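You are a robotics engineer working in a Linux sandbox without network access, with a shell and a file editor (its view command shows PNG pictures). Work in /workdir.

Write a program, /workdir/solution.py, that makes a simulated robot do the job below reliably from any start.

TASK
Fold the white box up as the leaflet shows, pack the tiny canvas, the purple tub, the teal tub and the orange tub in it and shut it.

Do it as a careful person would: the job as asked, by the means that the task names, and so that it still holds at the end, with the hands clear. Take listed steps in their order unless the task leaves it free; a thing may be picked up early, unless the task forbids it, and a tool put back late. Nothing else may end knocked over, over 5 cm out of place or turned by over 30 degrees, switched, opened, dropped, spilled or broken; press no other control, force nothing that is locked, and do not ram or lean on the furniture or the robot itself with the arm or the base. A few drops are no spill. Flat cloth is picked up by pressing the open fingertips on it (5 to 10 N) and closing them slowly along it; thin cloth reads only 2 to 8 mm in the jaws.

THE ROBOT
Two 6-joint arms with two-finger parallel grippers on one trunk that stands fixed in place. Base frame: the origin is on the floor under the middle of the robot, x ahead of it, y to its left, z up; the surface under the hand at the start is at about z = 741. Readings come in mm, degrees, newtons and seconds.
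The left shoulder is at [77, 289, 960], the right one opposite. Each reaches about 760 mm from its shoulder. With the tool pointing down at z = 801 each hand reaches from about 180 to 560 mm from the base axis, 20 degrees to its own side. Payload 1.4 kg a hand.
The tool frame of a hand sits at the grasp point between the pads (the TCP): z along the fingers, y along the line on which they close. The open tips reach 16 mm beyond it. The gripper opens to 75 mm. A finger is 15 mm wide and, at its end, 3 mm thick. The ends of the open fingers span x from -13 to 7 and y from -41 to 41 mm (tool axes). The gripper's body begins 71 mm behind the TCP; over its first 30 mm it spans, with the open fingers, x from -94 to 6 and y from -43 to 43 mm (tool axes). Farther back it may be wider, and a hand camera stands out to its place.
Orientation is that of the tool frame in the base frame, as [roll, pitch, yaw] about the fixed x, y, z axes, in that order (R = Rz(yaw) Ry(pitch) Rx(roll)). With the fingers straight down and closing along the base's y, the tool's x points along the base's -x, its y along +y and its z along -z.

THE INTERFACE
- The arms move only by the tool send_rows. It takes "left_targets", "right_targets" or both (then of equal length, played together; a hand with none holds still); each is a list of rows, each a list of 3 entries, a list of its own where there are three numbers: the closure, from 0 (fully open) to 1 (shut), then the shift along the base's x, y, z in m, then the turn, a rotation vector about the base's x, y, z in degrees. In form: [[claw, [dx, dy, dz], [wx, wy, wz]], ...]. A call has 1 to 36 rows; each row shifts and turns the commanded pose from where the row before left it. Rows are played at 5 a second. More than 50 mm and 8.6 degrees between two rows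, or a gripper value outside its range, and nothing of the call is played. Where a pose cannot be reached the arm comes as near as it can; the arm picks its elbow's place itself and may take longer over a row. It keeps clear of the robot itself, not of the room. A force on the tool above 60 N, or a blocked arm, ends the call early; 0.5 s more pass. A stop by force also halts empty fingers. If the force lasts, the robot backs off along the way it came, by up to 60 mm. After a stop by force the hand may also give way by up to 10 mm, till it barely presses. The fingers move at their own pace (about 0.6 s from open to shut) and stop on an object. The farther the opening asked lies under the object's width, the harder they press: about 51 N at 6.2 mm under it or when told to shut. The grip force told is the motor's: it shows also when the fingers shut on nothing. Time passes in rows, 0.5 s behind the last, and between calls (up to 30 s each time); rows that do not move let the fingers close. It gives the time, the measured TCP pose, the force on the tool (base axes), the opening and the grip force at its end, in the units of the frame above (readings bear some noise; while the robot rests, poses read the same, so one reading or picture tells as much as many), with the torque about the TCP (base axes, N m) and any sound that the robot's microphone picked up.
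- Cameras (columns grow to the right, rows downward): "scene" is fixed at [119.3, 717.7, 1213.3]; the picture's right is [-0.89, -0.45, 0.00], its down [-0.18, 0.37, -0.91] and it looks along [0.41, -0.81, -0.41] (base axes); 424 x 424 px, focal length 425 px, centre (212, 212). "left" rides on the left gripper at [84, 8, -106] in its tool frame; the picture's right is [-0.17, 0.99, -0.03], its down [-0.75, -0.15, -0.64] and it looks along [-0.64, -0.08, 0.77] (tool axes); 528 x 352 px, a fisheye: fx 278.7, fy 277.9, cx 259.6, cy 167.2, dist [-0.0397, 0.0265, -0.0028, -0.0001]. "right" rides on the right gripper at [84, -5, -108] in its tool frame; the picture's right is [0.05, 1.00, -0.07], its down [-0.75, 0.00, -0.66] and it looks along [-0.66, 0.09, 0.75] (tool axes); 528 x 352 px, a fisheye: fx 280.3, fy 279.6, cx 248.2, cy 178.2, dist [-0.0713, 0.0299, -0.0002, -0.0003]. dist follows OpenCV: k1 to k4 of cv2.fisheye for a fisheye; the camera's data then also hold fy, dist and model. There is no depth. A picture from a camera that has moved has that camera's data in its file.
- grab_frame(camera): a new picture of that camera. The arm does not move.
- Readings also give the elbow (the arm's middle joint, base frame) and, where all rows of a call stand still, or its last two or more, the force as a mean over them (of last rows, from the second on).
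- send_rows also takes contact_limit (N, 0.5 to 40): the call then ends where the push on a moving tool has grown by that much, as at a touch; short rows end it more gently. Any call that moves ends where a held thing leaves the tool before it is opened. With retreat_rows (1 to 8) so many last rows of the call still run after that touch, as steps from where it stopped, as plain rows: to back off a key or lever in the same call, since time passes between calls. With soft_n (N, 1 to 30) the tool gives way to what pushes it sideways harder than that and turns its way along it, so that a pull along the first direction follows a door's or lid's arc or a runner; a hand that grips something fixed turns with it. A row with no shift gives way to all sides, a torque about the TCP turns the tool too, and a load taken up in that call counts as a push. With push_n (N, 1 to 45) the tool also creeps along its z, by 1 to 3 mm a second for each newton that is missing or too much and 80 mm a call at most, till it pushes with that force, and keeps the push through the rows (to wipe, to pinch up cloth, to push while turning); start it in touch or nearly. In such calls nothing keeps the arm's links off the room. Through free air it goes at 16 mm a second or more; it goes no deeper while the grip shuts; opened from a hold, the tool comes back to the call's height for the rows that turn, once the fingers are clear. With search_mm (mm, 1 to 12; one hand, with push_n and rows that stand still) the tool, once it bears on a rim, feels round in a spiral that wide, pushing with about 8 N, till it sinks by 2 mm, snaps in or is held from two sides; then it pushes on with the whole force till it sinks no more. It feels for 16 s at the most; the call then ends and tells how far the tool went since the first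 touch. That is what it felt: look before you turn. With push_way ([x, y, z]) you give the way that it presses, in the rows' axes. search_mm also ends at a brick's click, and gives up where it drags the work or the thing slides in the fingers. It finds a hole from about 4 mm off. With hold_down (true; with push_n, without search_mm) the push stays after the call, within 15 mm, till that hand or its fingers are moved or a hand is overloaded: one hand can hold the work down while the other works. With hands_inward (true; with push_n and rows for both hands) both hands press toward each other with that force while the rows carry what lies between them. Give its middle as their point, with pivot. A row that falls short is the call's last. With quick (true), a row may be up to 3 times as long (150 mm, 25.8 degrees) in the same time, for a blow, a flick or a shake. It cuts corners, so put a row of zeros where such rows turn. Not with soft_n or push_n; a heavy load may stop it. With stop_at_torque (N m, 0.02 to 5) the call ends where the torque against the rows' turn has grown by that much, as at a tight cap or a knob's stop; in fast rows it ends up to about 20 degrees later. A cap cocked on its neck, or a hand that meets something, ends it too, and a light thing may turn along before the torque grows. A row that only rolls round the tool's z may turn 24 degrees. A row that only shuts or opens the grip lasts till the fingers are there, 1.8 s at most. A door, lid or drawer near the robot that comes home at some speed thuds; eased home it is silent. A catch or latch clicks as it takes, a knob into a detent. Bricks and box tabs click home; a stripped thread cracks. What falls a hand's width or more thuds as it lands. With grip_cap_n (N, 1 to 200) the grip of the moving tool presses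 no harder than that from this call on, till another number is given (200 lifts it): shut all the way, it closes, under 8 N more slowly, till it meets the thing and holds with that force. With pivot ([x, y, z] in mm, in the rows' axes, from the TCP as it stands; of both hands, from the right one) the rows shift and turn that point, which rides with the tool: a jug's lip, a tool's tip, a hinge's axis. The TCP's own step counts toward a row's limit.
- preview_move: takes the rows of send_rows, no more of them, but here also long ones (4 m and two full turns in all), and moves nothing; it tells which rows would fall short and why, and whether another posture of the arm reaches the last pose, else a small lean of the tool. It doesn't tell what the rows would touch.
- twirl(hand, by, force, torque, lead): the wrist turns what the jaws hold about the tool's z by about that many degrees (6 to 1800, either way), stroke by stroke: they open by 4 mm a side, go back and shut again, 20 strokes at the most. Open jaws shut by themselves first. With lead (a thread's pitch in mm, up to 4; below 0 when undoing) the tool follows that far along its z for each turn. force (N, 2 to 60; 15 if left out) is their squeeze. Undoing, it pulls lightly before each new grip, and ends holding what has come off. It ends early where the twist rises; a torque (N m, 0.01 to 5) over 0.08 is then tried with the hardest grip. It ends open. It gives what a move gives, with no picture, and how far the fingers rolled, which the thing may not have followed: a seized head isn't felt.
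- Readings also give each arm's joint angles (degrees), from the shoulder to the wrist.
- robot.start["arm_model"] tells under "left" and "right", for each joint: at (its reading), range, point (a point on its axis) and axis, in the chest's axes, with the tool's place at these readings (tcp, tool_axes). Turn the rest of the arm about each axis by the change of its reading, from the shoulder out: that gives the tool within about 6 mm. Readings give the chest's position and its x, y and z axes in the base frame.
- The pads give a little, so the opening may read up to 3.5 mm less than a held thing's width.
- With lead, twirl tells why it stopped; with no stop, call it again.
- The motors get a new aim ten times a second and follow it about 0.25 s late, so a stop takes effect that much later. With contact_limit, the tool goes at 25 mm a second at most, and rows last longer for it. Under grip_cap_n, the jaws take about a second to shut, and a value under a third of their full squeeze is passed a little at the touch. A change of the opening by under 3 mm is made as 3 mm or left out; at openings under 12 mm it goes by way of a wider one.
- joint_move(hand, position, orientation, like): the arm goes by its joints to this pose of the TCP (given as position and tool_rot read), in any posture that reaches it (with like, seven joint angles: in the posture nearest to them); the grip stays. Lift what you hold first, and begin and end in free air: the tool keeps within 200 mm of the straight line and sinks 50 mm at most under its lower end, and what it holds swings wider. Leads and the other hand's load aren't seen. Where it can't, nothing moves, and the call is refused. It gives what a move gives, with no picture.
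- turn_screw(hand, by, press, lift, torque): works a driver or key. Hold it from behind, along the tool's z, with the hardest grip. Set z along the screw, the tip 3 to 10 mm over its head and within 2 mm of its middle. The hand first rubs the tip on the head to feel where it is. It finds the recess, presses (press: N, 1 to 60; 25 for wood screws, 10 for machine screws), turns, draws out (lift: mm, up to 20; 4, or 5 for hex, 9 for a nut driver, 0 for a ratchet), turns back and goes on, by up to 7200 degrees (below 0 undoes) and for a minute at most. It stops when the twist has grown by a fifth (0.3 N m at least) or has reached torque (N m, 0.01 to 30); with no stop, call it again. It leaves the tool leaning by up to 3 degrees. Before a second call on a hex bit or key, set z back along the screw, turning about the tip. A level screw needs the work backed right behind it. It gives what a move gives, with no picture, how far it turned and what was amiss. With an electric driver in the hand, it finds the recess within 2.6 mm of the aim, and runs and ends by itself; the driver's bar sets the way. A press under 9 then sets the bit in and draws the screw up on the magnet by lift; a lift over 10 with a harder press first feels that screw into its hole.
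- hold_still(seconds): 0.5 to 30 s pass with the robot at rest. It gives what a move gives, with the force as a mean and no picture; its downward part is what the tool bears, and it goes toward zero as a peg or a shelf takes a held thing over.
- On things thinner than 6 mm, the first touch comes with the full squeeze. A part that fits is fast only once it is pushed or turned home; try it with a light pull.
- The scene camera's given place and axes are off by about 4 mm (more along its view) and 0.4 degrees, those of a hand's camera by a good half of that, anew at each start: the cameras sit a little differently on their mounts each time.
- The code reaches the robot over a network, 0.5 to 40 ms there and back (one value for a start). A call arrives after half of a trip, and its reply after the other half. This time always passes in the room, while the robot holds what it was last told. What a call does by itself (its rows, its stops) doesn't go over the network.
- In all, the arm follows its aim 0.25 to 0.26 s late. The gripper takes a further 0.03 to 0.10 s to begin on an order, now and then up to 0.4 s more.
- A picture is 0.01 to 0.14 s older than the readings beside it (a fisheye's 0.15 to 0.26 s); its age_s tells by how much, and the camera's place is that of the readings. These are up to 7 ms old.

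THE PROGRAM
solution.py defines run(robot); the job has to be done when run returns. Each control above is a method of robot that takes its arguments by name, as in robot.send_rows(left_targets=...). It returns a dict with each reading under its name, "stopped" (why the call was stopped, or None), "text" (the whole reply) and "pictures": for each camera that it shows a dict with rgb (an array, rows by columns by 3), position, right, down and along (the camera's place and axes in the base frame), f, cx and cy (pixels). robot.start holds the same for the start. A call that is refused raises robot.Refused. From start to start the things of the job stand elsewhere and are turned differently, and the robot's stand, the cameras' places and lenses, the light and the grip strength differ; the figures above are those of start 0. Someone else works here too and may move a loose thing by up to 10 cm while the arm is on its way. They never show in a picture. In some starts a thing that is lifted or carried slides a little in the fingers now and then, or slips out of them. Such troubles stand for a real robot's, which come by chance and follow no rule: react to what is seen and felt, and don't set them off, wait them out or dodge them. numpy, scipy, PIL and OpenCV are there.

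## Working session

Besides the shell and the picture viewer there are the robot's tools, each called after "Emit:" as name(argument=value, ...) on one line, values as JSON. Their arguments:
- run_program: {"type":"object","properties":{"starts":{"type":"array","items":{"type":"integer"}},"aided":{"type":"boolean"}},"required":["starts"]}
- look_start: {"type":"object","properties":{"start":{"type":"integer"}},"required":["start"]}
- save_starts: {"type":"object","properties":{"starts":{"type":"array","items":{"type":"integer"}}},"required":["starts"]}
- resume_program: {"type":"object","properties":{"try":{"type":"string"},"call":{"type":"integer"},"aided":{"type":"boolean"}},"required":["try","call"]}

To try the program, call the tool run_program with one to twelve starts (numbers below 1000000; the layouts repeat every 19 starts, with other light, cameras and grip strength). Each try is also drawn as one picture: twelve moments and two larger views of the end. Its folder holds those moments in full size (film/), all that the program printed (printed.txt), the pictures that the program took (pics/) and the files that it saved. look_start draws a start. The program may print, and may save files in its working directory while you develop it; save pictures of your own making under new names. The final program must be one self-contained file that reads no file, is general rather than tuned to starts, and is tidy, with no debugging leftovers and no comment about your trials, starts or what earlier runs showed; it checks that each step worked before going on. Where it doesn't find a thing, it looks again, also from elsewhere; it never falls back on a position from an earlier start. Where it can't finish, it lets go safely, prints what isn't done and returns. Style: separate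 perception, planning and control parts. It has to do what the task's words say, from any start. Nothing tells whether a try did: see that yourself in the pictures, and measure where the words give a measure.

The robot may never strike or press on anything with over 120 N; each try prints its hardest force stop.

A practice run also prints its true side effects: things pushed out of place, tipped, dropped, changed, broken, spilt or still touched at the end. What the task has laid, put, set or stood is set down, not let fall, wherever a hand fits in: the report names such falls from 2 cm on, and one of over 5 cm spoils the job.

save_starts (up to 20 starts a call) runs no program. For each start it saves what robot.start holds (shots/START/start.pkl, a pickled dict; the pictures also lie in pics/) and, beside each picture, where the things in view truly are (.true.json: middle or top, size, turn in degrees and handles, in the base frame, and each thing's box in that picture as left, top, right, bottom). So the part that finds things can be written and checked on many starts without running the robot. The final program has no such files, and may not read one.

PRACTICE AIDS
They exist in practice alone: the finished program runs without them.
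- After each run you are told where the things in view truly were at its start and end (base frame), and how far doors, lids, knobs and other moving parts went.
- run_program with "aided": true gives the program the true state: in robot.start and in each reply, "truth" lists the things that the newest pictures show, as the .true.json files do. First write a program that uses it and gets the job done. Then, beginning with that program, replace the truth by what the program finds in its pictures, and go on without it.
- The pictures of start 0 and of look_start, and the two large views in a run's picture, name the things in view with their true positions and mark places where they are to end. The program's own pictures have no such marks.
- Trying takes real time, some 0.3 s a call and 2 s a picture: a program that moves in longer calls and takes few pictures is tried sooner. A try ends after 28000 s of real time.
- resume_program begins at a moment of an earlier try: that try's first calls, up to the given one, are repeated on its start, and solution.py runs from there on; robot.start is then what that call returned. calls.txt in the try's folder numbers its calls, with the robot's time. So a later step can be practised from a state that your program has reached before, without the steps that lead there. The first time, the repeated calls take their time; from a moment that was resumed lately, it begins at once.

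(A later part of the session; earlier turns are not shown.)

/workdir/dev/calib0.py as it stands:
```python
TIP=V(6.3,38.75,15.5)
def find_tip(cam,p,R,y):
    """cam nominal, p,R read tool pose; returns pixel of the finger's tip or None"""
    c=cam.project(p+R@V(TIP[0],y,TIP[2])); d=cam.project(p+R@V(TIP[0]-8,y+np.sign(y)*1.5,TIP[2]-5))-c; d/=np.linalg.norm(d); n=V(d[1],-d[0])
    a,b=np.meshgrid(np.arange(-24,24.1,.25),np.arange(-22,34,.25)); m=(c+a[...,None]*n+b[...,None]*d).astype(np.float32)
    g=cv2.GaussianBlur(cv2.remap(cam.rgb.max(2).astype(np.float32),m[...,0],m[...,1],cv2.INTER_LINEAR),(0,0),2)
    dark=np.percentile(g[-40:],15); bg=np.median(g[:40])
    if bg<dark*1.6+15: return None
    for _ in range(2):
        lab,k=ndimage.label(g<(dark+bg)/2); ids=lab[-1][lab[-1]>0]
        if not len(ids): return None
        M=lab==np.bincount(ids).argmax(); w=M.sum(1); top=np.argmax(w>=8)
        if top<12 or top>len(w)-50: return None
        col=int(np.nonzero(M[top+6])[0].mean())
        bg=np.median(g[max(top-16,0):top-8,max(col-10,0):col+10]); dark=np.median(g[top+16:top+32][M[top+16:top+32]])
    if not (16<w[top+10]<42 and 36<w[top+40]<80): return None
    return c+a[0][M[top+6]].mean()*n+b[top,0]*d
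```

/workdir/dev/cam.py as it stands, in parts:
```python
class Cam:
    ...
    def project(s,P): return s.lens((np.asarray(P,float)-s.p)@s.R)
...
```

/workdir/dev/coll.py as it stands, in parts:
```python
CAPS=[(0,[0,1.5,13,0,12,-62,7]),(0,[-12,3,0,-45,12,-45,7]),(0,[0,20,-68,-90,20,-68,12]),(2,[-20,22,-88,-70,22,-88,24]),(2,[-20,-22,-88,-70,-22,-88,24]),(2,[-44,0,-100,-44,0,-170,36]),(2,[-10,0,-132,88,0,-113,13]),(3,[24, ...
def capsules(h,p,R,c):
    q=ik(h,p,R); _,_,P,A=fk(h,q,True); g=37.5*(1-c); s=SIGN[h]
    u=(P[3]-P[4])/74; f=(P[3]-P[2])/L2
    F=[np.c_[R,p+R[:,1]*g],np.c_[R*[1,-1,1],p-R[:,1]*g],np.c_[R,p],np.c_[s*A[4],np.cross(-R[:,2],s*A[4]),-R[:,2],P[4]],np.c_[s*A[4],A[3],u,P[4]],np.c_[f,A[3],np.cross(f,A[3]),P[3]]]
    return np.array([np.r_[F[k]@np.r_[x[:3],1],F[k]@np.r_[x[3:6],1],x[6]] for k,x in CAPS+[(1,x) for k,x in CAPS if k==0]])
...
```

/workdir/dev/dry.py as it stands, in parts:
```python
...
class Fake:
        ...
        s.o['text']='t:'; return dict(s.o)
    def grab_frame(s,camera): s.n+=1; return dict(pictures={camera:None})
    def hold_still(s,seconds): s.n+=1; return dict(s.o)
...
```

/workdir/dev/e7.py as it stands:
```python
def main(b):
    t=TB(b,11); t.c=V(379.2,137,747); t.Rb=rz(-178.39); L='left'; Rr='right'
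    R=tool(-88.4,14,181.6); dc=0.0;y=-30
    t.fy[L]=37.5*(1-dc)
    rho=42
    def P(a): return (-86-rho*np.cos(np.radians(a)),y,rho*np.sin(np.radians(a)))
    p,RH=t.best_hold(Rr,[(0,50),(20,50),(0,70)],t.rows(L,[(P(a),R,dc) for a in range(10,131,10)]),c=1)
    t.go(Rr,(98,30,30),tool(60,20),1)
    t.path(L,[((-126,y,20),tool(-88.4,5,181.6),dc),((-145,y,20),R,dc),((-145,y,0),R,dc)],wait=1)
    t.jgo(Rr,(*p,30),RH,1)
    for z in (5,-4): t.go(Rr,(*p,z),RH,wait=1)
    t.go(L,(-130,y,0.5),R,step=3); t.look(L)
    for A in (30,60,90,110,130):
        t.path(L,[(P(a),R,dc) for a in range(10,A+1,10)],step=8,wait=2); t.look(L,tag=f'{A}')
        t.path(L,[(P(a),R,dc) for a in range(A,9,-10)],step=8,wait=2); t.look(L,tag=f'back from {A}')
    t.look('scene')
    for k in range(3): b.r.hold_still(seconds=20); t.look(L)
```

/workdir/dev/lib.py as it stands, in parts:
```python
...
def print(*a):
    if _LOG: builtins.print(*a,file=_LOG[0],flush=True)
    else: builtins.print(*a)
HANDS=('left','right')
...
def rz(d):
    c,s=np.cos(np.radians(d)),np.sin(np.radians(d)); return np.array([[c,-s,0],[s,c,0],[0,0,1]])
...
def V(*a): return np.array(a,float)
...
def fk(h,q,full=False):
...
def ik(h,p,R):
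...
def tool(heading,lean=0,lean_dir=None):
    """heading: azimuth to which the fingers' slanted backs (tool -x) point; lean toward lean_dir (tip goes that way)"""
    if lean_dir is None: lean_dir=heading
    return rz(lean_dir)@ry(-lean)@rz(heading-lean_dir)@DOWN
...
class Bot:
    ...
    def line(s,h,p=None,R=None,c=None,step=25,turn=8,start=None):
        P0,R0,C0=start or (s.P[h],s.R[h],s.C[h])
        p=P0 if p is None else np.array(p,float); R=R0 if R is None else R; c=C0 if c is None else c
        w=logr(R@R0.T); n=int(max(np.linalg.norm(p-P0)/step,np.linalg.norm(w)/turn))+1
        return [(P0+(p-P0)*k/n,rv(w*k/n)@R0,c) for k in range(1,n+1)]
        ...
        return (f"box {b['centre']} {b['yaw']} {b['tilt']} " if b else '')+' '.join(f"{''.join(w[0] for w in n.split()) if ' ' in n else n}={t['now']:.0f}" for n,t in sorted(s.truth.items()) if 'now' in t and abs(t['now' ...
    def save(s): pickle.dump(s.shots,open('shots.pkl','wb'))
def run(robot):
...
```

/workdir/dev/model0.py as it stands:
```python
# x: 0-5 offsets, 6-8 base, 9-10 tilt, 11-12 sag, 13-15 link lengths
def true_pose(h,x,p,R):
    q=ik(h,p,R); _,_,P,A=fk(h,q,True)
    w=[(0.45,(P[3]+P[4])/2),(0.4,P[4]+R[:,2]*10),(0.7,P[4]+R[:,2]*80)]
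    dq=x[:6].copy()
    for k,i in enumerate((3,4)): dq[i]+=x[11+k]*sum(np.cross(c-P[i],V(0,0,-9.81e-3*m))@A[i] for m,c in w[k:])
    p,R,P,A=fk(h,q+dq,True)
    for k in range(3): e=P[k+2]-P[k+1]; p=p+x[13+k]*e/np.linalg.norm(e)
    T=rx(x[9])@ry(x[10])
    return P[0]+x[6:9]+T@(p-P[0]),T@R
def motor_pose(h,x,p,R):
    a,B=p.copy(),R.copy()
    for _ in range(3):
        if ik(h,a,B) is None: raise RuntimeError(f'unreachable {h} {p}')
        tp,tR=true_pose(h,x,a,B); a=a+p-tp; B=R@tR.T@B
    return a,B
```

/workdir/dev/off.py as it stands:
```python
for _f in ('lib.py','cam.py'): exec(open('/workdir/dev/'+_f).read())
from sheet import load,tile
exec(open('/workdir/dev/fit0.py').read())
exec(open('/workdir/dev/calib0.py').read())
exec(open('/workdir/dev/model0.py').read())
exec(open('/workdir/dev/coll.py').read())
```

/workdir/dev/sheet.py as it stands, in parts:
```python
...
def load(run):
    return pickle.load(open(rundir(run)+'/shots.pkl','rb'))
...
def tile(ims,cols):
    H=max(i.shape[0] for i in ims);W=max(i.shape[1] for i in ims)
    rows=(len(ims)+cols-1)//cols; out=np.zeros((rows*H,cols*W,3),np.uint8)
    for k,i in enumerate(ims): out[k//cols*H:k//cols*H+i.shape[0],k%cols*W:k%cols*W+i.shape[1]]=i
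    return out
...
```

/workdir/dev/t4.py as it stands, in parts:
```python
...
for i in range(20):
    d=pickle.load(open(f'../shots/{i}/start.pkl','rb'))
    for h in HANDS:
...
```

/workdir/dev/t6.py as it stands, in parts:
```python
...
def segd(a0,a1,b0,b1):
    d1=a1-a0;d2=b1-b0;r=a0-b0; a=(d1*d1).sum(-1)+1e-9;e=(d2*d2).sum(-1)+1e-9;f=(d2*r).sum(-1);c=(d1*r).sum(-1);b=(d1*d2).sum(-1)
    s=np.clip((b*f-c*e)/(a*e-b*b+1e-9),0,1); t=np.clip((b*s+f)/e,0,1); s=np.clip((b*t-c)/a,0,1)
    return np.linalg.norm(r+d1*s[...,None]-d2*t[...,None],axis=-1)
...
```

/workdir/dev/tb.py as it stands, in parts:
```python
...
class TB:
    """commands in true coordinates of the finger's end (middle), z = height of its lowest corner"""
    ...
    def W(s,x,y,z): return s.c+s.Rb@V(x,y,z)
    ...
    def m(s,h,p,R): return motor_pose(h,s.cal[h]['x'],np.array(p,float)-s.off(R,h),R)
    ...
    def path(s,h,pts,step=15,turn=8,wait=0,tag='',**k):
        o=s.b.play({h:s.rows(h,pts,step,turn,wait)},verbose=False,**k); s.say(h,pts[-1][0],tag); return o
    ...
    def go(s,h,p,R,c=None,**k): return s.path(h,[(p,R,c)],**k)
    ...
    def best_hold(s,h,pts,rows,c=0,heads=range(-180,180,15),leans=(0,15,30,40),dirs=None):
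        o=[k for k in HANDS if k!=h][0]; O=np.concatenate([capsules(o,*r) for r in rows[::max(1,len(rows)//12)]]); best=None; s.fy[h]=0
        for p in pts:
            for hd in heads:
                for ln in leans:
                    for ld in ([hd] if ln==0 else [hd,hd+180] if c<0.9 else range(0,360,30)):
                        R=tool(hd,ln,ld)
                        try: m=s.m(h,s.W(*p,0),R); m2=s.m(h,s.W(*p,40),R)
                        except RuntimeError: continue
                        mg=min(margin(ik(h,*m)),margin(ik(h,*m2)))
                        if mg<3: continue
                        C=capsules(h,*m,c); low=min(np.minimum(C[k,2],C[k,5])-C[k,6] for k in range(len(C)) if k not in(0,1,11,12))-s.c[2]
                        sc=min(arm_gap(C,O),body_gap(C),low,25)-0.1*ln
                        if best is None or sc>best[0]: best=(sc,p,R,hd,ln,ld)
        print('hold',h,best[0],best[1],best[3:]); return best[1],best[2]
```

Emit:
resume_program(try="013_start11", call=37, aided=true)

```text
start 11: the program ran to its end; ended at 61 s after 2 calls; force stops 0; side effects: the hand isn't clear of kit purple; picture: runs/014_start11/film.png
truly, at the start (base frame, mm): white box middle [379.0, 136.0, 748.0], turned -178.0 degrees; tiny canvas middle [520.0, -329.0, 756.0], turned -7.0 degrees; white box inside top [380.0, 135.0, 749.0], turned -178.0 degrees; purple tub middle [561.0, 151.0, 763.0], turned 79.0 degrees; teal tub middle [564.0, -135.0, 763.0], turned 59.0 degrees; orange tub middle [572.0, 44.0, 763.0], turned -57.0 degrees; white box right side middle [267.0, 133.0, 748.0], turned to -0.0 degrees (shut 90.0, open 0.0); white box right back ear middle [271.0, 28.0, 748.0], turned to 0.0 degrees (shut 90.0, open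 0.0); white box back wall middle [382.0, 30.0, 748.0], turned to -0.0 degrees (shut 90.0, open 0.0); white box right front ear middle [265.0, 239.0, 748.0], turned to -0.0 degrees (shut 90.0, open 0.0); white box front wall middle [376.0, 242.0, 748.0], turned to -0.0 degrees (shut 90.0, open 0.0); white box right lid wing middle [283.0, -78.0, 748.0], turned to 0.0 degrees (shut 90.0, open 0.0); white box lid flap middle [388.0, -170.0, 748.0], turned to 0.0 degrees (shut 90.0, open 0.0); white box wall top middle [376.0, 270.0, 748.0], turned to -0.0 degrees (shut 90.0, open 0.0); white box lid middle [385.0, -72.0, 748.0], turned to 0.0 degrees (shut 90.0, open 0.0); white box left side middle [492.0, 139.0, 748.0], turned to -0.0 degrees (shut 90.0, open 0.0)
truly, at the end (base frame, mm): white box middle [389.0, 142.0, 748.0], turned -179.0 degrees; tiny canvas middle [520.0, -329.0, 756.0], turned -7.0 degrees; white box inside top [389.0, 141.0, 749.0], turned -179.0 degrees; purple tub middle [561.0, 151.0, 763.0], turned 79.0 degrees; teal tub middle [564.0, -135.0, 763.0], turned 59.0 degrees; orange tub middle [572.0, 44.0, 763.0], turned -57.0 degrees; white box left side middle [501.0, 144.0, 751.0], turned to 6.8 degrees (shut 90.0, open 0.0); white box right side middle [277.0, 140.0, 748.0], turned to -0.0 degrees (shut 90.0, open 0.0); white box right back ear middle [279.0, 36.0, 748.0], turned to 0.0 degrees (shut 90.0, open 0.0); white box left front ear middle [499.0, 251.0, 751.0], turned to -0.0 degrees (shut 90.0, open 0.0); white box back wall middle [391.0, 37.0, 748.0], turned to -0.0 degrees (shut 90.0, open 0.0); white box left back ear middle [503.0, 39.0, 751.0], turned to -0.0 degrees (shut 90.0, open 0.0); white box front wall middle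 [388.0, 248.0, 748.0], turned to 0.0 degrees (shut 90.0, open 0.0); white box right front ear middle [276.0, 247.0, 748.0], turned to 0.0 degrees (shut 90.0, open 0.0); white box wall top middle [387.0, 276.0, 748.0], turned to -0.0 degrees (shut 90.0, open 0.0); white box right lid wing middle [290.0, -71.0, 748.0], turned to 0.5 degrees (shut 90.0, open 0.0)
truly, parts that move: white box right side turns from 90 (shut) to 0 (open) degrees: -0 at the start, -0 to 1.6 on the way, -0 at the end; white box right back ear turns from 90 (shut) to 0 (open) degrees: 0 at the start, 0 to 0 on the way, 0 at the end; white box back wall turns from 90 (shut) to 0 (open) degrees: -0 at the start, -0 to 0.5 on the way, -0 at the end; white box right front ear turns from 90 (shut) to 0 (open) degrees: -0 at the start, -0 to -0 on the way, 0 at the end; white box front wall turns from 90 (shut) to 0 (open) degrees: -0 at the start, -0 to -0 on the way, 0 at the end; white box right lid wing turns from 90 (shut) to 0 (open) degrees: 0 at the start, 0 to 0.6 on the way, 0.5 at the end; white box lid flap turns from 90 (shut) to 0 (open) degrees: 0 at the start, 0 to 0 on the way, 0 at the end; white box wall top turns from 90 (shut) to 0 (open) degrees: -0 at the start, -0 to -0 on the way, -0 at the end
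```

```bash
cd /workdir/dev; ./lg; python3 sheet.py last "[0,3,5,9,10,11]" 1
```

```text
hold right 22.0 (0, 70) (-60, 30, 60)
#1 t=59.4 r cmd [98 30 30] at [98.6 29.6 22.7] F [-0.5 0.2 -0.4] gap 0.0
#2 t=60.9 left cmd [489.9 166.5 769.3] err [1.1 -0.6 17.1] [-0 -1 0] F [-5.2 1.4 0.6] gap 74.8 ['left hand out of reach, approached as far as the arm can: row 5 (row 5: the arm would meet the other arm; short by 10.0 mm and 0.0 degrees)']
ERR short
Traceback (most recent call last):
  File "/workdir/dev/sheet.py", line 23, in <module>
    cv2.imwrite('/workdir/v/s.png',tile(ims,min(len(ims),max(1,int(1600/(528*sc))))))
                                   ~~~~^^^^^^^^^^^^^^^^^^^^^^^^^^^^^^^^^^^^^^^^^^^^^
  File "/workdir/dev/sheet.py", line 9, in tile
    H=max(i.shape[0] for i in ims);W=max(i.shape[1] for i in ims)
ValueError: max() iterable argument is empty
```

View /workdir/v/s.png

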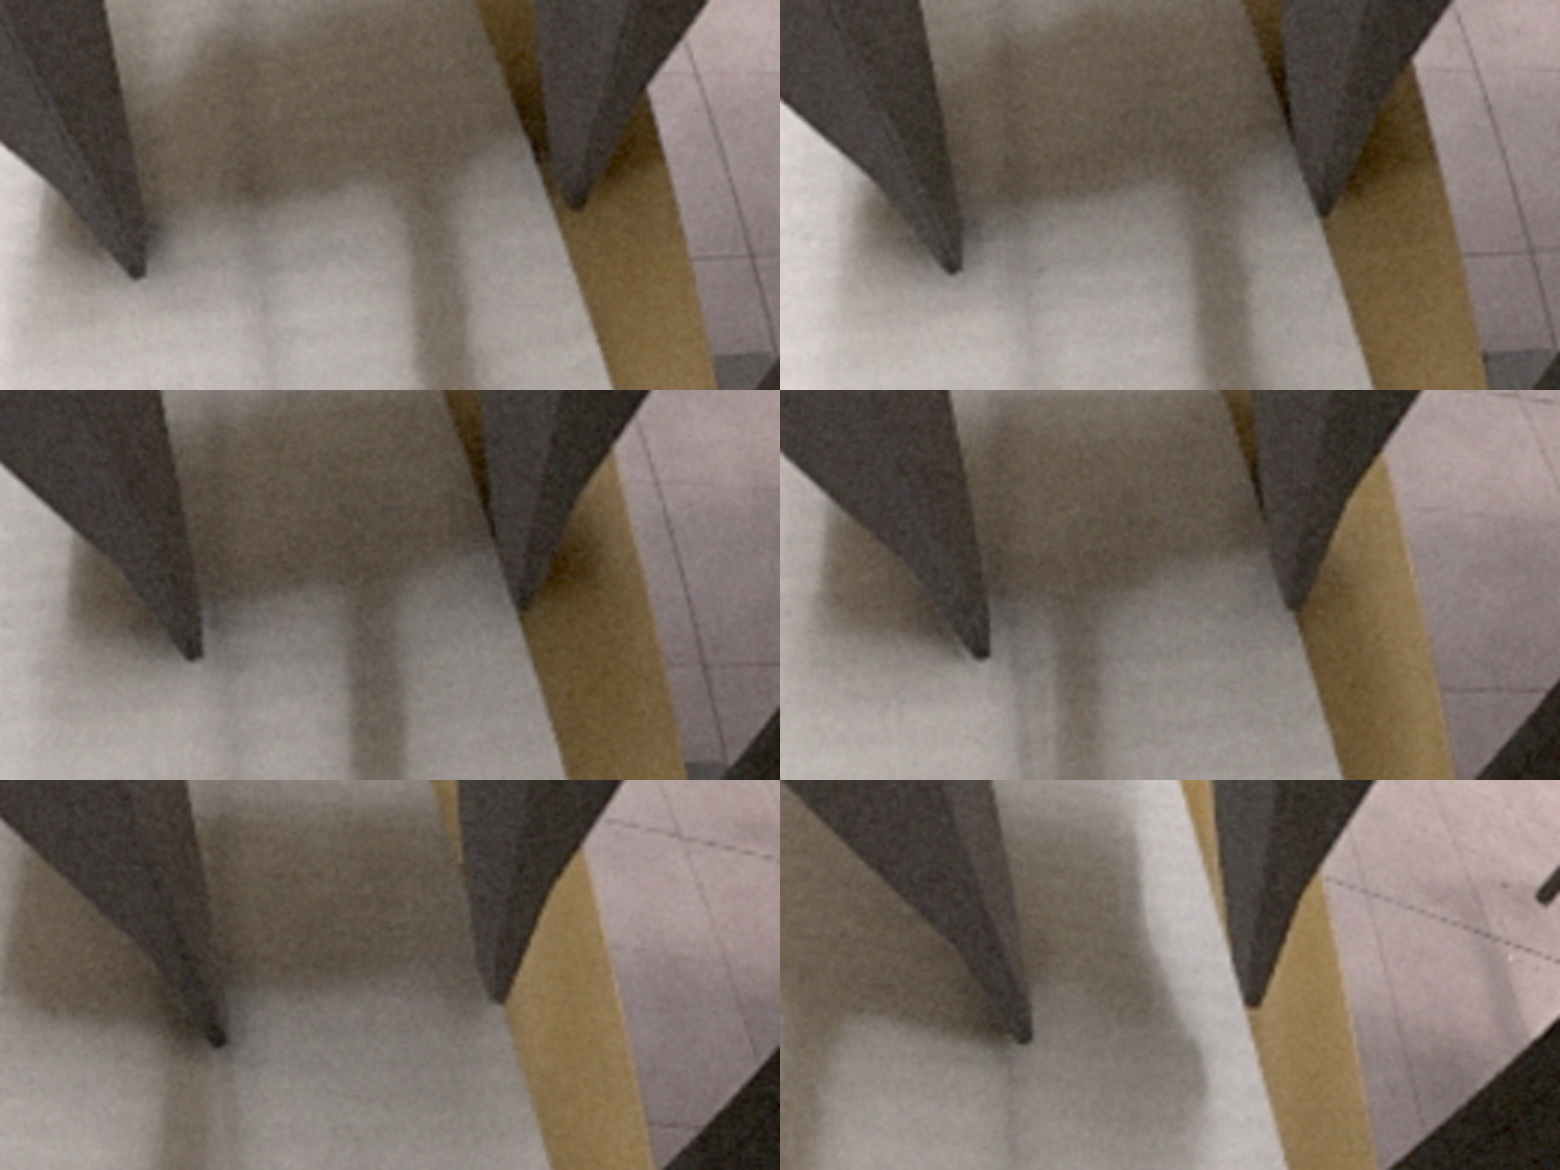

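```bash
cd /workdir/dev; cat > /tmp/a.py <<'EOF'
import sys; sys.path.insert(0,'/workdir/dev')
from off import *
exec(open('/workdir/dev/tb.py').read())
class B: truth={'white box':dict(centre=[379.2,137,748],yaw=-178.39)}
t=TB(B,11); t.fy['left']=37.5
for z in (20,10,0):
  l=t.m('left',t.W(-145,-30,z-6),tool(-88.4,14,181.6)); r=t.m('right',t.W(98,30,24),tool(60,20))
  a,b=capsules('left',*l,0),capsules('right',*r,1)
  d=segd(a[:,None,:3],a[:,None,3:6],b[None,:,:3],b[None,:,3:6])-a[:,None,6]-b[None,:,6]
  print([(round(d.flat[k]),np.unravel_index(k,d.shape)) for k in np.argsort(d.ravel())[:4]])
print(fk('left',ik('left',*l),True)[2],fk('right',ik('right',*r),True)[2])
EOF
python3 /tmp/a.py | sed 's/np.int64//g'; cat e5.py; cat t6.py; ls ../runs/01[01]_start0 ../runs/009_start0
```

```text
[(43, ((10), (8))), (51, ((10), (9))), (83, ((10), (10))), (100, ((10), (7)))]
[(40, ((10), (8))), (49, ((10), (9))), (82, ((10), (10))), (97, ((10), (7)))]
[(38, ((10), (8))), (47, ((10), (9))), (81, ((10), (10))), (94, ((10), (7)))]
[[  60.   300.   959.9]
 [  78.8  293.1  959.9]
 [ 312.1  206.7 1048.2]
 [ 543.9  120.8  998.2]
 [ 529.3  126.2  925.8]
 [ 529.3  126.2  925.8]] [[  60.  -300.   959.9]
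 [  69.6 -282.5  959.9]
 [ 154.1 -128.6 1157.1]
 [ 259.7   63.7 1032.7]
 [ 272.5   87.   963.7]
 [ 272.5   87.   963.7]]
import re
def spheres(h,p,R,c):
    q=ik(h,p,R); _,_,P,A=fk(h,q,True); g=37.5*(1-c)
    L=[(0,s*g,8,9) for s in(1,-1)]+[(-10,s*(g+5),-20,18) for s in(1,-1)]+[(x,s*(g+8),-58,22) for s in(1,-1) for x in (-12,-45,-78)]+[(-44,0,-95,45),(-44,0,-130,35),(-44,0,-166,45),(88,0,-110,18),(40,0,-115,12)]
    S=[np.r_[p+R@V(*l[:3]),l[3]] for l in L]+[np.r_[P[3]+(P[2]-P[3])*t,40] for t in (0,.2,.4,.6,.8,1)]
    return np.array(S)
def gap(a,b): return (np.linalg.norm(a[:,None,:3]-b[None,:,:3],axis=2)-a[:,None,3]-b[None,:,3]).min()
def main(b):
    rng=np.random.default_rng(5); data=[]; t0=time.time()
    def rnd(h,lo,hi):
        while 1:
            p=rng.uniform(lo,hi); az=np.degrees(np.arctan2(p[1]-300*SIGN[h],p[0]-60))
            R=tool(az+rng.uniform(-115,115),rng.uniform(0,55),az+rng.normal()*70)
            if margin(ik(h,p,R))>3: return p,R
    def rows(h,l):
        P,R=b.P[h],b.R[h]; out=[]
        for p,r,c in l: out.append([float(c),[float(x) for x in (p-P)/1000],[float(x) for x in logr(r@R.T)]]); P,R=p,r
        return out
    def lead(h,p,R):
        q0=ik(h,b.P[h],b.R[h]);q1=ik(h,p,R); return [(*fk(h,q0+(q1-q0)*k/5),b.C[h]) for k in range(1,6)]
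    for it in range(48):
        f,h=HANDS if it%2 else HANDS[::-1]; C={f:float(it%3>0),h:float(it%5>1)}
        b.play({k:b.jline(k,V(300,330*SIGN[k],930),tool(0),C[k])+[(V(300,330*SIGN[k],930),tool(0),C[k])]*3 for k in HANDS},verbose=False)
        while 1:
            pf,Rf=rnd(f,V(380,-40,850),V(450,40,880))
            if (pf+Rf@V(84,0,-106))[0]>230 and (pf+Rf@V(-44,0,-240))[0]>200: break
        b.jgo(f,pf,Rf,verbose=False); Sf=spheres(f,pf,Rf,C[f]); n=0;tr=0
        while n<28 and tr<20000:
            tr+=1
            p,R=rnd(h,pf+V(-120,SIGN[h]*70-90,-70),pf+V(120,SIGN[h]*70+90,70))
            if abs(gap(spheres(h,p,R,C[h]),Sf)-10)>10: continue
            if np.linalg.norm(p-pf)>100 and rng.random()<0.8: continue
            l=[(p+V(0,SIGN[h]*(60-3.2*k),0),R,C[h]) for k in range(32)]
            if min(margin(ik(h,x[0],R)) for x in l)<2: continue
            l=lead(h,*l[0][:2])+l[1:]; n+=1
            o=b.r.preview_move(**{h+'_targets':rows(h,l)})
            data.append(({h:l,f:[(b.pos(f),b.rot(f),C[f])]*36},o['text']))
        pickle.dump(data,open('coll.pkl','wb'))
from off import *
import re,sys
def frames(h,p,R,c):
    q=ik(h,p,R); _,_,P,A=fk(h,q,True); g=37.5*(1-c); s=SIGN[h]
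    u=(P[3]-P[4])/74; f=(P[3]-P[2])/L2
    return np.array([np.c_[R,p+R[:,1]*g],np.c_[R*[1,-1,1],p-R[:,1]*g],np.c_[R,p],np.c_[s*A[4],np.cross(-R[:,2],s*A[4]),-R[:,2],P[4]],np.c_[s*A[4],A[3],u,P[4]],np.c_[f,A[3],np.cross(f,A[3]),P[3]]])
def segd(a0,a1,b0,b1):
    d1=a1-a0;d2=b1-b0;r=a0-b0; a=(d1*d1).sum(-1)+1e-9;e=(d2*d2).sum(-1)+1e-9;f=(d2*r).sum(-1);c=(d1*r).sum(-1);b=(d1*d2).sum(-1)
    s=np.clip((b*f-c*e)/(a*e-b*b+1e-9),0,1); t=np.clip((b*s+f)/e,0,1); s=np.clip((b*t-c)/a,0,1)
    return np.linalg.norm(r+d1*s[...,None]-d2*t[...,None],axis=-1)
if __name__=='__main__':
    D=pickle.load(open('../runs/007_start0/coll.pkl','rb')); X=[];Y=[]
    for paths,t in D:
        m=re.findall(r'\(row (\d+): ([^;]*);',t)
        if m and 'other arm' in t:
            k=int(m[0][0])
            if k>6: X.append([(frames(h,*paths[h][k-1])+frames(h,*paths[h][k-2]))/2 for h in HANDS]);Y.append(0)
        elif not m: X.append([frames(h,*paths[h][-1]) for h in HANDS]);Y.append(1)
    X=np.array(X);Y=np.array(Y)
    caps=[(0,[-3,3,5,-10,8,-60,14]),(0,[-20,8,-40,-80,8,-65,18]),(2,[-10,0,-90,-80,0,-90,40]),(2,[-44,0,-90,-44,0,-160,40]),(2,[0,0,-115,88,0,-110,15]),(3,[0,0,0,0,0,-30,35]),(4,[40,0,0,40,0,60,35]),(5,[0,0,0,-200,0,0,40])]
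    def gaps(x,full=False):
        x=x.reshape(-1,7); fr=[c[0] for c in caps]; x=np.r_[x,x[np.array(fr)==0]]; fr=fr+[1]*fr.count(0)
        F=X[:,:,fr]; a=np.einsum('nhkij,kj->nhki',F[...,:3],x[:,:3])+F[...,3]; b=np.einsum('nhkij,kj->nhki',F[...,:3],x[:,3:6])+F[...,3]
        d=segd(a[:,0,:,None],b[:,0,:,None],a[:,1,None],b[:,1,None])-x[:,6,None]-x[None,:,6]
        return d if full else d.min((1,2))
    x0=np.array([c[1] for c in caps],float).ravel(); best=None; rng=np.random.default_rng(0)
    for tr in range(4):
        def res(x): g=gaps(x); return np.r_[np.where(Y==0,g,np.minimum(g,0)),(x-x0)*0.03]
        x=(x0 if best is None else best.x)+rng.normal(size=x0.shape)*6*(tr>0)
        for fs in (8,2): r=least_squares(res,x,loss='soft_l1',f_scale=fs,max_nfev=18); x=r.x
        print(r.cost,np.percentile(gaps(x)[Y==0],[0,2,10,50,90,98,100]))
        if best is None or r.cost<best.cost: best=r
    d=gaps(best.x,True)[Y==0]; k=d.reshape(len(d),-1).argmin(1); n=d.shape[1]
    print(best.x.reshape(-1,7)); print(np.bincount(np.r_[k//n,k%n]))
../runs/009_start0:
calls.txt
film
film.png
log.txt
pics
printed.txt
shots.pkl
solution.py

../runs/010_start0:
calls.txt
film
film.png
log.txt
pics
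printed.txt
shots.pkl
solution.py

../runs/011_start0:
calls.txt
film
film.png
log.txt
pics
printed.txt
shots.pkl
solution.py
```

```bash
cd /workdir/dev; python3 - <<'EOF'
s=open('coll.py').read()
s=s.replace("(5,[5,0,0,-200,0,50,44])]","(5,[5,0,0,-200,0,50,44]),(5,[-252,-15,0,-252,15,0,42])]")
open('coll.py','w').write(s)
s=open('tb.py').read().replace("(0,1,11,12)","(0,1,12,13)"); open('tb.py','w').write(s)
s=open('lib.py').read()
s=s.replace("""    def save(s):""","""    def resume(s,run,n):
        import glob
        S=[x for x in pickle.load(open(glob.glob(f'/workdir/runs/{run:03d}_*')[0]+'/shots.pkl','rb')) if x['n']==n][0]
        for h in HANDS: s.P[h],s.R[h],s.C[h]=S['cmd'][h]
        s.truth={**S['truth'],**s.truth}; s.n=n
    def save(s):""")
open('lib.py','w').write(s)
s=open('e7.py').read()
s=s.replace("    t=TB(b,11)","    b.resume(13,37); t=TB(b,11)").replace("t.go(Rr,(98,30,30),tool(60,20),1)","t.path(Rr,[((98,30,30),tool(60,20),0),((98,90,30),tool(60,20),1)])")
open('e7.py','w').write(s)
EOF
./mk.sh lib.py model0.py coll.py tb.py e7.py; python3 dry.py 13 37; grep hold /tmp/dry/log.txt
```

```text
calls 34 []
hold right 22.0 (0, 70) (-60, 30, 60)
```

Emit:
resume_program(try="013_start11", call=37, aided=true)

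```text
start 11: the program ran to its end; ended at 158 s after 34 calls; force stops 0; side effects: kit box back is still touched; kit box left side is still touched; picture: runs/015_start11/film.png
truly, at the start (base frame, mm): white box middle [379.0, 136.0, 748.0], turned -178.0 degrees; tiny canvas middle [520.0, -329.0, 756.0], turned -7.0 degrees; white box inside top [380.0, 135.0, 749.0], turned -178.0 degrees; purple tub middle [561.0, 151.0, 763.0], turned 79.0 degrees; teal tub middle [564.0, -135.0, 763.0], turned 59.0 degrees; orange tub middle [572.0, 44.0, 763.0], turned -57.0 degrees; white box right side middle [267.0, 133.0, 748.0], turned to -0.0 degrees (shut 90.0, open 0.0); white box right back ear middle [271.0, 28.0, 748.0], turned to 0.0 degrees (shut 90.0, open 0.0); white box back wall middle [382.0, 30.0, 748.0], turned to -0.0 degrees (shut 90.0, open 0.0); white box right front ear middle [265.0, 239.0, 748.0], turned to -0.0 degrees (shut 90.0, open 0.0); white box front wall middle [376.0, 242.0, 748.0], turned to -0.0 degrees (shut 90.0, open 0.0); white box right lid wing middle [283.0, -78.0, 748.0], turned to 0.0 degrees (shut 90.0, open 0.0); white box lid flap middle [388.0, -170.0, 748.0], turned to 0.0 degrees (shut 90.0, open 0.0); white box wall top middle [376.0, 270.0, 748.0], turned to -0.0 degrees (shut 90.0, open 0.0); white box lid middle [385.0, -72.0, 748.0], turned to 0.0 degrees (shut 90.0, open 0.0); white box left side middle [492.0, 139.0, 748.0], turned to -0.0 degrees (shut 90.0, open 0.0)
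truly, at the end (base frame, mm): white box middle [387.0, 145.0, 748.0], turned -178.0 degrees; tiny canvas middle [520.0, -329.0, 756.0], turned -7.0 degrees; white box inside top [387.0, 144.0, 749.0], turned -178.0 degrees; purple tub middle [562.0, 152.0, 763.0], turned 78.0 degrees; teal tub middle [564.0, -135.0, 763.0], turned 59.0 degrees; orange tub middle [572.0, 44.0, 763.0], turned -57.0 degrees; white box back wall middle [390.0, 39.0, 748.0], turned to 0.0 degrees (shut 90.0, open 0.0); white box left side middle [499.0, 148.0, 751.0], turned to 5.8 degrees (shut 90.0, open 0.0); white box left front ear middle [496.0, 255.0, 751.0], turned to 0.1 degrees (shut 90.0, open 0.0); white box right back ear middle [278.0, 37.0, 748.0], turned to 0.0 degrees (shut 90.0, open 0.0); white box front wall middle [384.0, 251.0, 748.0], turned to 0.0 degrees (shut 90.0, open 0.0); white box left back ear middle [502.0, 43.0, 751.0], turned to 0.1 degrees (shut 90.0, open 0.0); white box lid middle [393.0, -63.0, 748.0], turned to -0.0 degrees (shut 90.0, open 0.0); white box right side middle [275.0, 142.0, 748.0], turned to 0.0 degrees (shut 90.0, open 0.0); white box wall top middle [383.0, 279.0, 748.0], turned to -0.0 degrees (shut 90.0, open 0.0); white box right lid wing middle [290.0, -69.0, 748.0], turned to 0.5 degrees (shut 90.0, open 0.0)
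truly, parts that move: white box right side turns from 90 (shut) to 0 (open) degrees: -0 at the start, -0 to -0 on the way, 0 at the end; white box right back ear turns from 90 (shut) to 0 (open) degrees: 0 at the start, 0 to 0 on the way, 0 at the end; white box back wall turns from 90 (shut) to 0 (open) degrees: -0 at the start, -0 to 0.2 on the way, 0 at the end; white box right front ear turns from 90 (shut) to 0 (open) degrees: -0 at the start, -0 to -0 on the way, 0 at the end; white box front wall turns from 90 (shut) to 0 (open) degrees: -0 at the start, -0 to -0 on the way, 0 at the end; white box right lid wing turns from 90 (shut) to 0 (open) degrees: 0 at the start, 0 to 0.5 on the way, 0.5 at the end; white box lid flap turns from 90 (shut) to 0 (open) degrees: 0 at the start, 0 to 0 on the way, 0 at the end; white box wall top turns from 90 (shut) to 0 (open) degrees: -0 at the start, -0 to -0 on the way, -0 at the end
```

```bash
cd /workdir/dev; ./lg; python3 sheet.py last "[0,3,5,9,10,11]" 1
```

```text
hold right 22.0 (0, 70) (-60, 30, 60)
#38 t=60.1 r cmd [98 90 30] at [97.4 89.8 28.1] F [-1.2 -1.4 -0.1] gap 0.0
#39 t=62.0 l cmd [-145 -30 0] at [-144.6 -30.6 3.3] F [-2.2 2.5 5.9] gap 74.6
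#41 t=66.8 r cmd [0 70 5] at [2 70 5.3] F [-0.1 0.9 0.9] gap 0.0
#42 t=67.7 r cmd [0 70 -4] at [1.5 67.5 0.5] F [1.8 2.7 5] gap 0.0
#43 t=69.6 l cmd [-130 -30 0.5] at [-142.9 -29.2 3.1] F [-6.4 0.7 4.6] gap 75.0 |0 box [387 144 748] -179.0 0 
#45 t=71.2 l cmd [-122.4 -30 21] at [-122.7 -31.3 20.6] F [-3.1 1.1 -0.6] gap 74.8 |1 30 box [387 145 748] -178.0 0 ls=6
#47 t=72.8 l cmd [-127.4 -30 7.3] at [-125.5 -31.1 8.1] F [2.7 -1 0.5] gap 74.8 |2 back from 30 box [387 145 748] -178.0 0 ls=6
#49 t=75.0 l cmd [-107 -30 36.4] at [-106.1 -32 34.8] F [-2.6 1 -0.6] gap 74.8 |3 60 box [387 145 748] -178.0 0 ls=6
#51 t=77.1 l cmd [-127.4 -30 7.3] at [-126.8 -30.2 8.3] F [0.3 0.2 0.2] gap 74.8 |4 back from 60 box [387 145 748] -178.0 0 ls=6
#53 t=79.9 l cmd [-86 -30 42] at [-85.9 -31 41.2] F [-2.8 0.9 -0.6] gap 74.8 |5 90 box [387 145 748] -178.0 0 ls=6
#55 t=82.7 l cmd [-127.4 -30 7.3] at [-126.3 -29.3 8.1] F [1 -0.1 0.4] gap 74.8 |6 back from 90 box [387 145 748] -178.0 0 ls=6
#57 t=86.0 l cmd [-71.6 -30 39.5] at [-71 -31 38.5] F [-1.9 0.8 -0.3] gap 74.8 |7 110 box [387 145 748] -178.0 0 ls=6
#59 t=89.2 l cmd [-127.4 -30 7.3] at [-127.2 -30.1 8.3] F [2.3 -0.6 0.3] gap 74.8 |8 back from 110 box [387 145 748] -178.0 0 ls=6
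#61 t=92.8 l cmd [-59 -30 32.2] at [-58.3 -31.6 32.3] F [-2.2 0.8 -0.5] gap 74.8 |9 130 box [387 145 748] -178.0 0 ls=6
#63 t=96.4 l cmd [-127.4 -30 7.3] at [-126.3 -29.3 7.7] F [2.9 -0.9 0.3] gap 74.8 |10 back from 130 box [387 145 748] -178.0 0 ls=6 |11 box [387 145 748] -178.0 0 ls=6 |12 box [387 145 748] -178.0 0 ls=6 |13 box [387 145 748] -178.0 0 ls=6 |14 box [387 145 748] -178.0 0 ls=6
```

```bash
cd /workdir/dev; python3 - <<'EOF'
s=open('e7.py').read()
s=s.replace("t.path(L,[((-126,y,20),tool(-88.4,5,181.6),dc),","t.path(L,[((-141,-20,25),tool(-88.4,5,181.6),0.4),")
open('e7.py','w').write(s)
EOF
./mk.sh lib.py model0.py coll.py tb.py e7.py; python3 dry.py 13 37; grep hold /tmp/dry/log.txt
```

```text
calls 34 []
hold right 22.0 (0, 70) (-60, 30, 60)
```

Emit:
resume_program(try="013_start11", call=37, aided=true)

```text
start 11: the program ran to its end; ended at 159 s after 34 calls; force stops 0; side effects: kit box is still touched; picture: runs/016_start11/film.png
truly, at the start (base frame, mm): white box middle [379.0, 136.0, 748.0], turned -178.0 degrees; tiny canvas middle [520.0, -329.0, 756.0], turned -7.0 degrees; white box inside top [380.0, 135.0, 749.0], turned -178.0 degrees; purple tub middle [561.0, 151.0, 763.0], turned 79.0 degrees; teal tub middle [564.0, -135.0, 763.0], turned 59.0 degrees; orange tub middle [572.0, 44.0, 763.0], turned -57.0 degrees; white box right side middle [267.0, 133.0, 748.0], turned to -0.0 degrees (shut 90.0, open 0.0); white box right back ear middle [271.0, 28.0, 748.0], turned to 0.0 degrees (shut 90.0, open 0.0); white box back wall middle [382.0, 30.0, 748.0], turned to -0.0 degrees (shut 90.0, open 0.0); white box right front ear middle [265.0, 239.0, 748.0], turned to -0.0 degrees (shut 90.0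, open 0.0); white box front wall middle [376.0, 242.0, 748.0], turned to -0.0 degrees (shut 90.0, open 0.0); white box right lid wing middle [283.0, -78.0, 748.0], turned to 0.0 degrees (shut 90.0, open 0.0); white box lid flap middle [388.0, -170.0, 748.0], turned to 0.0 degrees (shut 90.0, open 0.0); white box wall top middle [376.0, 270.0, 748.0], turned to -0.0 degrees (shut 90.0, open 0.0); white box lid middle [385.0, -72.0, 748.0], turned to 0.0 degrees (shut 90.0, open 0.0); white box left side middle [492.0, 139.0, 748.0], turned to -0.0 degrees (shut 90.0, open 0.0)
truly, at the end (base frame, mm): white box middle [364.0, 140.0, 748.0], turned -170.0 degrees; tiny canvas middle [520.0, -329.0, 756.0], turned -7.0 degrees; white box inside top [364.0, 139.0, 749.0], turned -170.0 degrees; purple tub middle [561.0, 151.0, 763.0], turned 79.0 degrees; teal tub middle [564.0, -135.0, 763.0], turned 59.0 degrees; orange tub middle [572.0, 44.0, 763.0], turned -57.0 degrees; white box left side middle [471.0, 159.0, 762.0], turned to 31.4 degrees (shut 90.0, open 0.0); white box back wall middle [383.0, 36.0, 748.0], turned to 0.0 degrees (shut 90.0, open 0.0); white box left front ear middle [451.0, 264.0, 762.0], turned to -0.1 degrees (shut 90.0, open 0.0); white box left back ear middle [488.0, 56.0, 762.0], turned to 1.3 degrees (shut 90.0, open 0.0); white box right back ear middle [273.0, 17.0, 749.0], turned to 1.2 degrees (shut 90.0, open 0.0); white box lid middle [401.0, -64.0, 748.0], turned to -0.0 degrees (shut 90.0, open 0.0); white box right side middle [254.0, 120.0, 748.0], turned to 0.0 degrees (shut 90.0, open 0.0); white box front wall middle [345.0, 244.0, 748.0], turned to 0.0 degrees (shut 90.0, open 0.0); white box right lid wing middle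 [300.0, -86.0, 748.0], turned to 0.5 degrees (shut 90.0, open 0.0); white box left lid wing middle [503.0, -50.0, 748.0], turned to 0.0 degrees (shut 90.0, open 0.0)
truly, parts that move: white box right side turns from 90 (shut) to 0 (open) degrees: -0 at the start, -0 to -0 on the way, 0 at the end; white box right back ear turns from 90 (shut) to 0 (open) degrees: 0 at the start, 0 to 4 on the way, 1.2 at the end; white box back wall turns from 90 (shut) to 0 (open) degrees: -0 at the start, -0 to 4.1 on the way, 0 at the end; white box right front ear turns from 90 (shut) to 0 (open) degrees: -0 at the start, -0 to -0 on the way, 0 at the end; white box front wall turns from 90 (shut) to 0 (open) degrees: -0 at the start, -0 to 0.1 on the way, 0 at the end; white box right lid wing turns from 90 (shut) to 0 (open) degrees: 0 at the start, 0 to 0.5 on the way, 0.5 at the end; white box lid flap turns from 90 (shut) to 0 (open) degrees: 0 at the start, 0 to 0 on the way, 0 at the end; white box wall top turns from 90 (shut) to 0 (open) degrees: -0 at the start, -0 to -0 on the way, -0 at the end
```

```bash
cd /workdir/dev; ./lg; python3 sheet.py last "[0,3,5,9,10,11]" 1
```

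```text
hold right 22.0 (0, 70) (-60, 30, 60)
#38 t=60.7 r cmd [98 90 30] at [97 90.1 28.2] F [-1.7 -2.3 -0.5] gap 0.0
#39 t=62.7 l cmd [-145 -30 0] at [-143.7 -31.3 2.2] F [5.4 -0.9 3.6] gap 74.8
#41 t=67.6 r cmd [0 70 5] at [-0.1 69.5 5.7] F [1.4 1.1 1] gap 0.0
#42 t=68.6 r cmd [0 70 -4] at [-2.9 66 0.7] F [1.4 1.7 4] gap 0.0
#43 t=70.3 l cmd [-130 -30 0.5] at [-141.1 -28.7 2.1] F [-6 1.9 4.2] gap 74.9 |0 box [382 141 748] -178.0 0 ls=7
#45 t=71.9 l cmd [-122.4 -30 21] at [-131 -31 19.2] F [-4.4 -0.4 -1] gap 75.0 |1 30 box [379 141 752] -177.0 3 bw=3 lbe=2 ls=20 rbe=2
#47 t=73.5 l cmd [-127.4 -30 7.3] at [-133.4 -31.6 8.1] F [-0.7 -0.4 -0.1] gap 74.9 |2 back from 30 box [379 141 748] -177.0 0 lbe=1 ls=12 rbe=1
#49 t=75.7 l cmd [-107 -30 36.4] at [-118.8 -32.5 35] F [-5.3 -0.9 -0.8] gap 75.0 |3 60 box [374 142 754] -175.0 4 bw=4 lbe=3 ls=37 rbe=4
#51 t=77.9 l cmd [-127.4 -30 7.3] at [-129.3 -32.2 8.4] F [-0.2 -0.4 0.3] gap 74.9 |4 back from 60 box [374 142 748] -175.0 0 lbe=1 ls=12 rbe=1
#53 t=80.7 l cmd [-86 -30 42] at [-98.9 -33.1 43.1] F [-5.6 -0.9 1.5] gap 75.0 |5 90 box [370 142 748] -174.0 0 lbe=1 ls=61 rbe=1
#55 t=83.5 l cmd [-127.4 -30 7.3] at [-127.5 -30.8 8.5] F [0.6 -0 0.1] gap 74.8 |6 back from 90 box [370 142 748] -174.0 0 lbe=1 ls=29 rbe=1
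#57 t=86.8 l cmd [-71.6 -30 39.5] at [-88.4 -33.4 42.8] F [-4.9 -0.8 3.6] gap 75.0 |7 110 box [363 140 748] -170.0 0 lbe=1 ls=62 rbe=1
#59 t=90.0 l cmd [-127.4 -30 7.3] at [-127.8 -31.6 9.1] F [2.5 -0.8 0.5] gap 74.8 |8 back from 110 box [363 140 748] -170.0 0 lbe=1 ls=31 rbe=1
#61 t=93.6 l cmd [-59 -30 32.2] at [-59.3 -30.8 31.6] F [-2.3 0.7 -0.5] gap 74.8 |9 130 box [363 140 748] -170.0 0 lbe=1 ls=31 rbe=1
#63 t=97.2 l cmd [-127.4 -30 7.3] at [-126.8 -29.7 8.1] F [3 -1 0.1] gap 74.8 |10 back from 130 box [363 140 748] -170.0 0 lbe=1 ls=31 rbe=1 |11 box [363 140 748] -170.0 0 lbe=1 ls=31 rbe=1 |12 box [364 140 748] -170.0 0 lbe=1 ls=31 rbe=1 |13 box [364 140 748] -170.0 0 lbe=1 ls=31 rbe=1 |14 box [364 140 748] -170.0 0 lbe=1 ls=31 rbe=1
```

View /workdir/v/s.png

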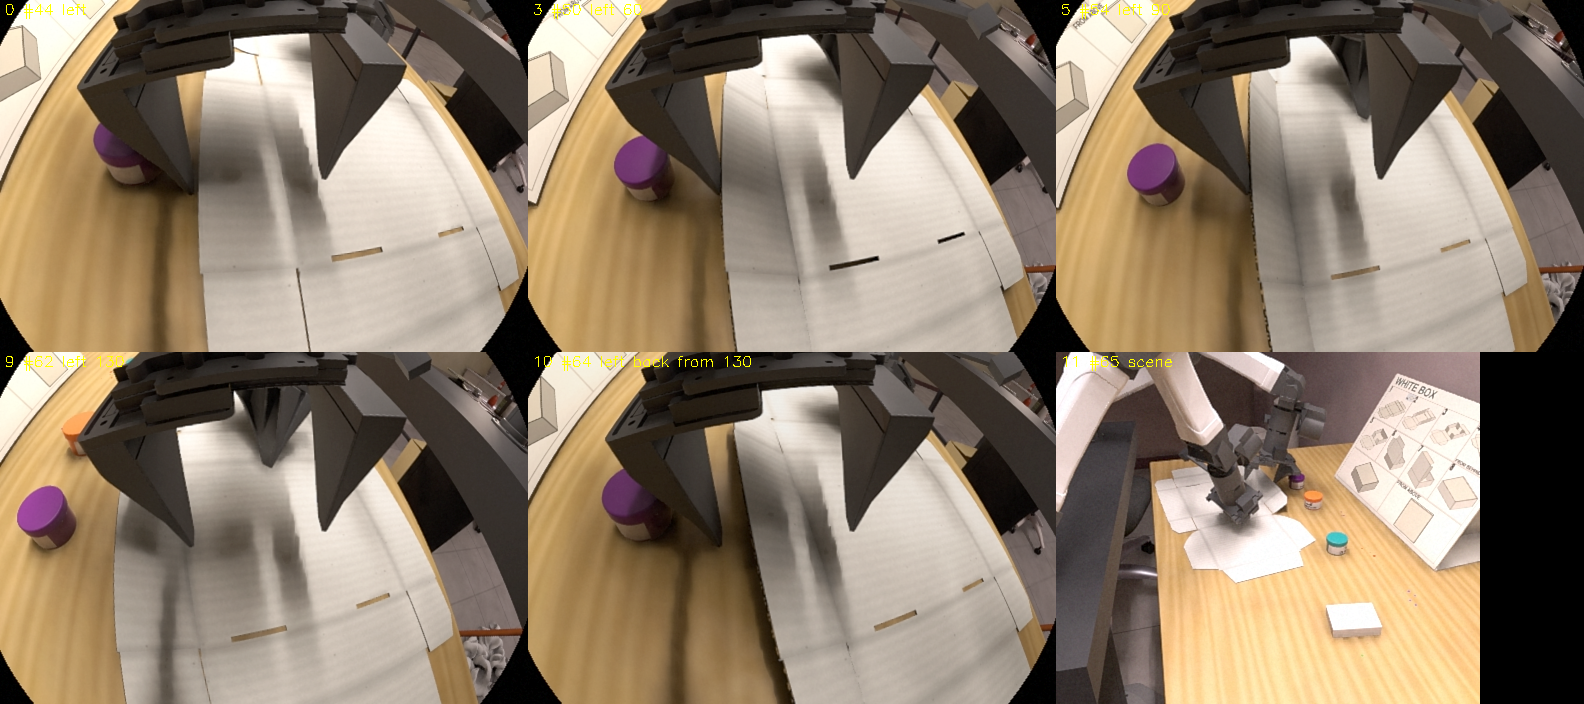

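```bash
cd /workdir/dev; cat > top.py <<'EOF'
from off import *
import json
ims=[]
for i in range(19):
    d=pickle.load(open(f'../shots/{i}/start.pkl','rb')); T={}
    for c in ('scene','left','right'):
        for t in json.load(open(f'../shots/{i}/pics/000_{c}.true.json'))['things']: T[t['name']]=t
    z=T['white box']['centre'][2]-1; s=3.0
    X,Y=np.meshgrid(np.arange(950,50,-s),np.arange(600,-600,-s),indexing='ij'); P=np.dstack([X,Y,X*0+z])
    cam=Cam(d['pictures']['scene']); uv=cam.project(P).astype(np.float32); im=cv2.remap(cam.rgb,uv[...,0],uv[...,1],1)[:,:,::-1].copy()
    px=lambda x,y:(int((600-y)/s),int((950-x)/s))
    for x in range(200,900,200): cv2.line(im,px(x,600),px(x,-600),(90,90,90),1)
    cv2.line(im,px(50,0),px(950,0),(90,90,90),1)
    for y in (300,-300): cv2.circle(im,px(60,y),int(500/s),(255,0,0),1)
    for n,t in T.items():
        if 'tub' in n or 'canvas' in n: cv2.circle(im,px(*t['centre'][:2]),7,(0,0,255),1)
    b=T['white box']; c=V(*b['centre']); Rb=rz(b['yaw']+180)
    print(i,c,(b['yaw']+360)%360-180,[(n[:3],*np.round((V(*t['centre'])-c)@Rb)[:2].astype(int).tolist()) for n,t in T.items() if ('tub' in n or 'canvas' in n) and 'centre' in t])
    cv2.putText(im,str(i),(5,20),0,.7,(0,255,255),2); ims.append(im)
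cv2.imwrite('../v/top.png',tile(ims,5))
EOF
python3 top.py
```

```text
0 [419.  14. 742.] 2.0 [('tin', 192, 15), ('pur', 214, -139), ('tea', 317, 156), ('ora', 259, -24)]
1 [263.  86. 751.] 4.0 [('tin', 262, -108), ('pur', 199, 154), ('tea', 279, -192), ('ora', 167, 20)]
2 [409. 265. 750.] 9.0 [('tin', 139, -358), ('pur', 183, -136), ('tea', 191, -78), ('ora', 200, -258)]
3 [322. -57. 735.] 18.0 [('tin', 177, -174), ('pur', 295, 49), ('tea', 291, 127), ('ora', 166, -113)]
4 [393. 187. 742.] 34.0 [('tin', 6, -314), ('pur', 151, -119), ('tea', -65, -407), ('ora', 100, -179)]
5 [395.  99. 734.] 15.0 [('tin', 135, -254), ('pur', 243, 14), ('tea', 192, -93), ('ora', 158, 134)]
6 [365. -76. 747.] -8.0 [('tin', 206, -94), ('pur', 113, 278), ('tea', 225, 130), ('ora', 194, -158)]
7 [ 257. -149.  743.] -37.0 [('tin', 213, 116), ('pur', 83, 249), ('tea', 109, 408), ('ora', 109, 305)]
8 [306.  62. 751.] -12.0 [('tin', 180, -295), ('pur', 162, 167), ('tea', 210, -48), ('ora', 189, 26)]
9 [419.  12. 746.] -10.0 [('tin', 253, -18), ('pur', 291, 306), ('tea', 199, 141), ('ora', 176, 210)]
10 [406.  57. 734.] -11.0 [('tin', 279, -301), ('pur', 298, 185), ('tea', 283, -174), ('ora', 222, -81)]
11 [379. 136. 748.] 2.0 [('tin', 125, -470), ('pur', 182, 9), ('tea', 175, -277), ('ora', 190, -99)]
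12 [273. -55. 746.] -13.0 [('tin', 176, -167), ('pur', 190, -55), ('tea', 214, 90), ('ora', 141, 287)]
13 [ 336. -132.  738.] -11.0 [('tin', 177, -148), ('pur', 176, 23), ('tea', 42, 256), ('ora', 184, 112)]
14 [350. 135. 749.] -12.0 [('tin', 159, -348), ('pur', 149, -183), ('tea', 186, -60), ('ora', 173, 22)]
15 [472.  23. 744.] -5.0 [('tin', 183, 23), ('pur', 192, -59), ('tea', 200, -144), ('ora', 173, 200)]
16 [272. 103. 744.] 0.0 [('tin', 216, -152), ('pur', 226, -72), ('tea', 204, 22), ('ora', 234, -326)]
17 [394. 122. 738.] 12.0 [('tin', 118, -334), ('pur', 160, -239), ('tea', 184, -159), ('ora', 227, -1)]
18 [315.  19. 732.] -4.0 [('tin', 273, -160), ('pur', 204, -188), ('tea', 218, 181), ('ora', 200, -93)]
```

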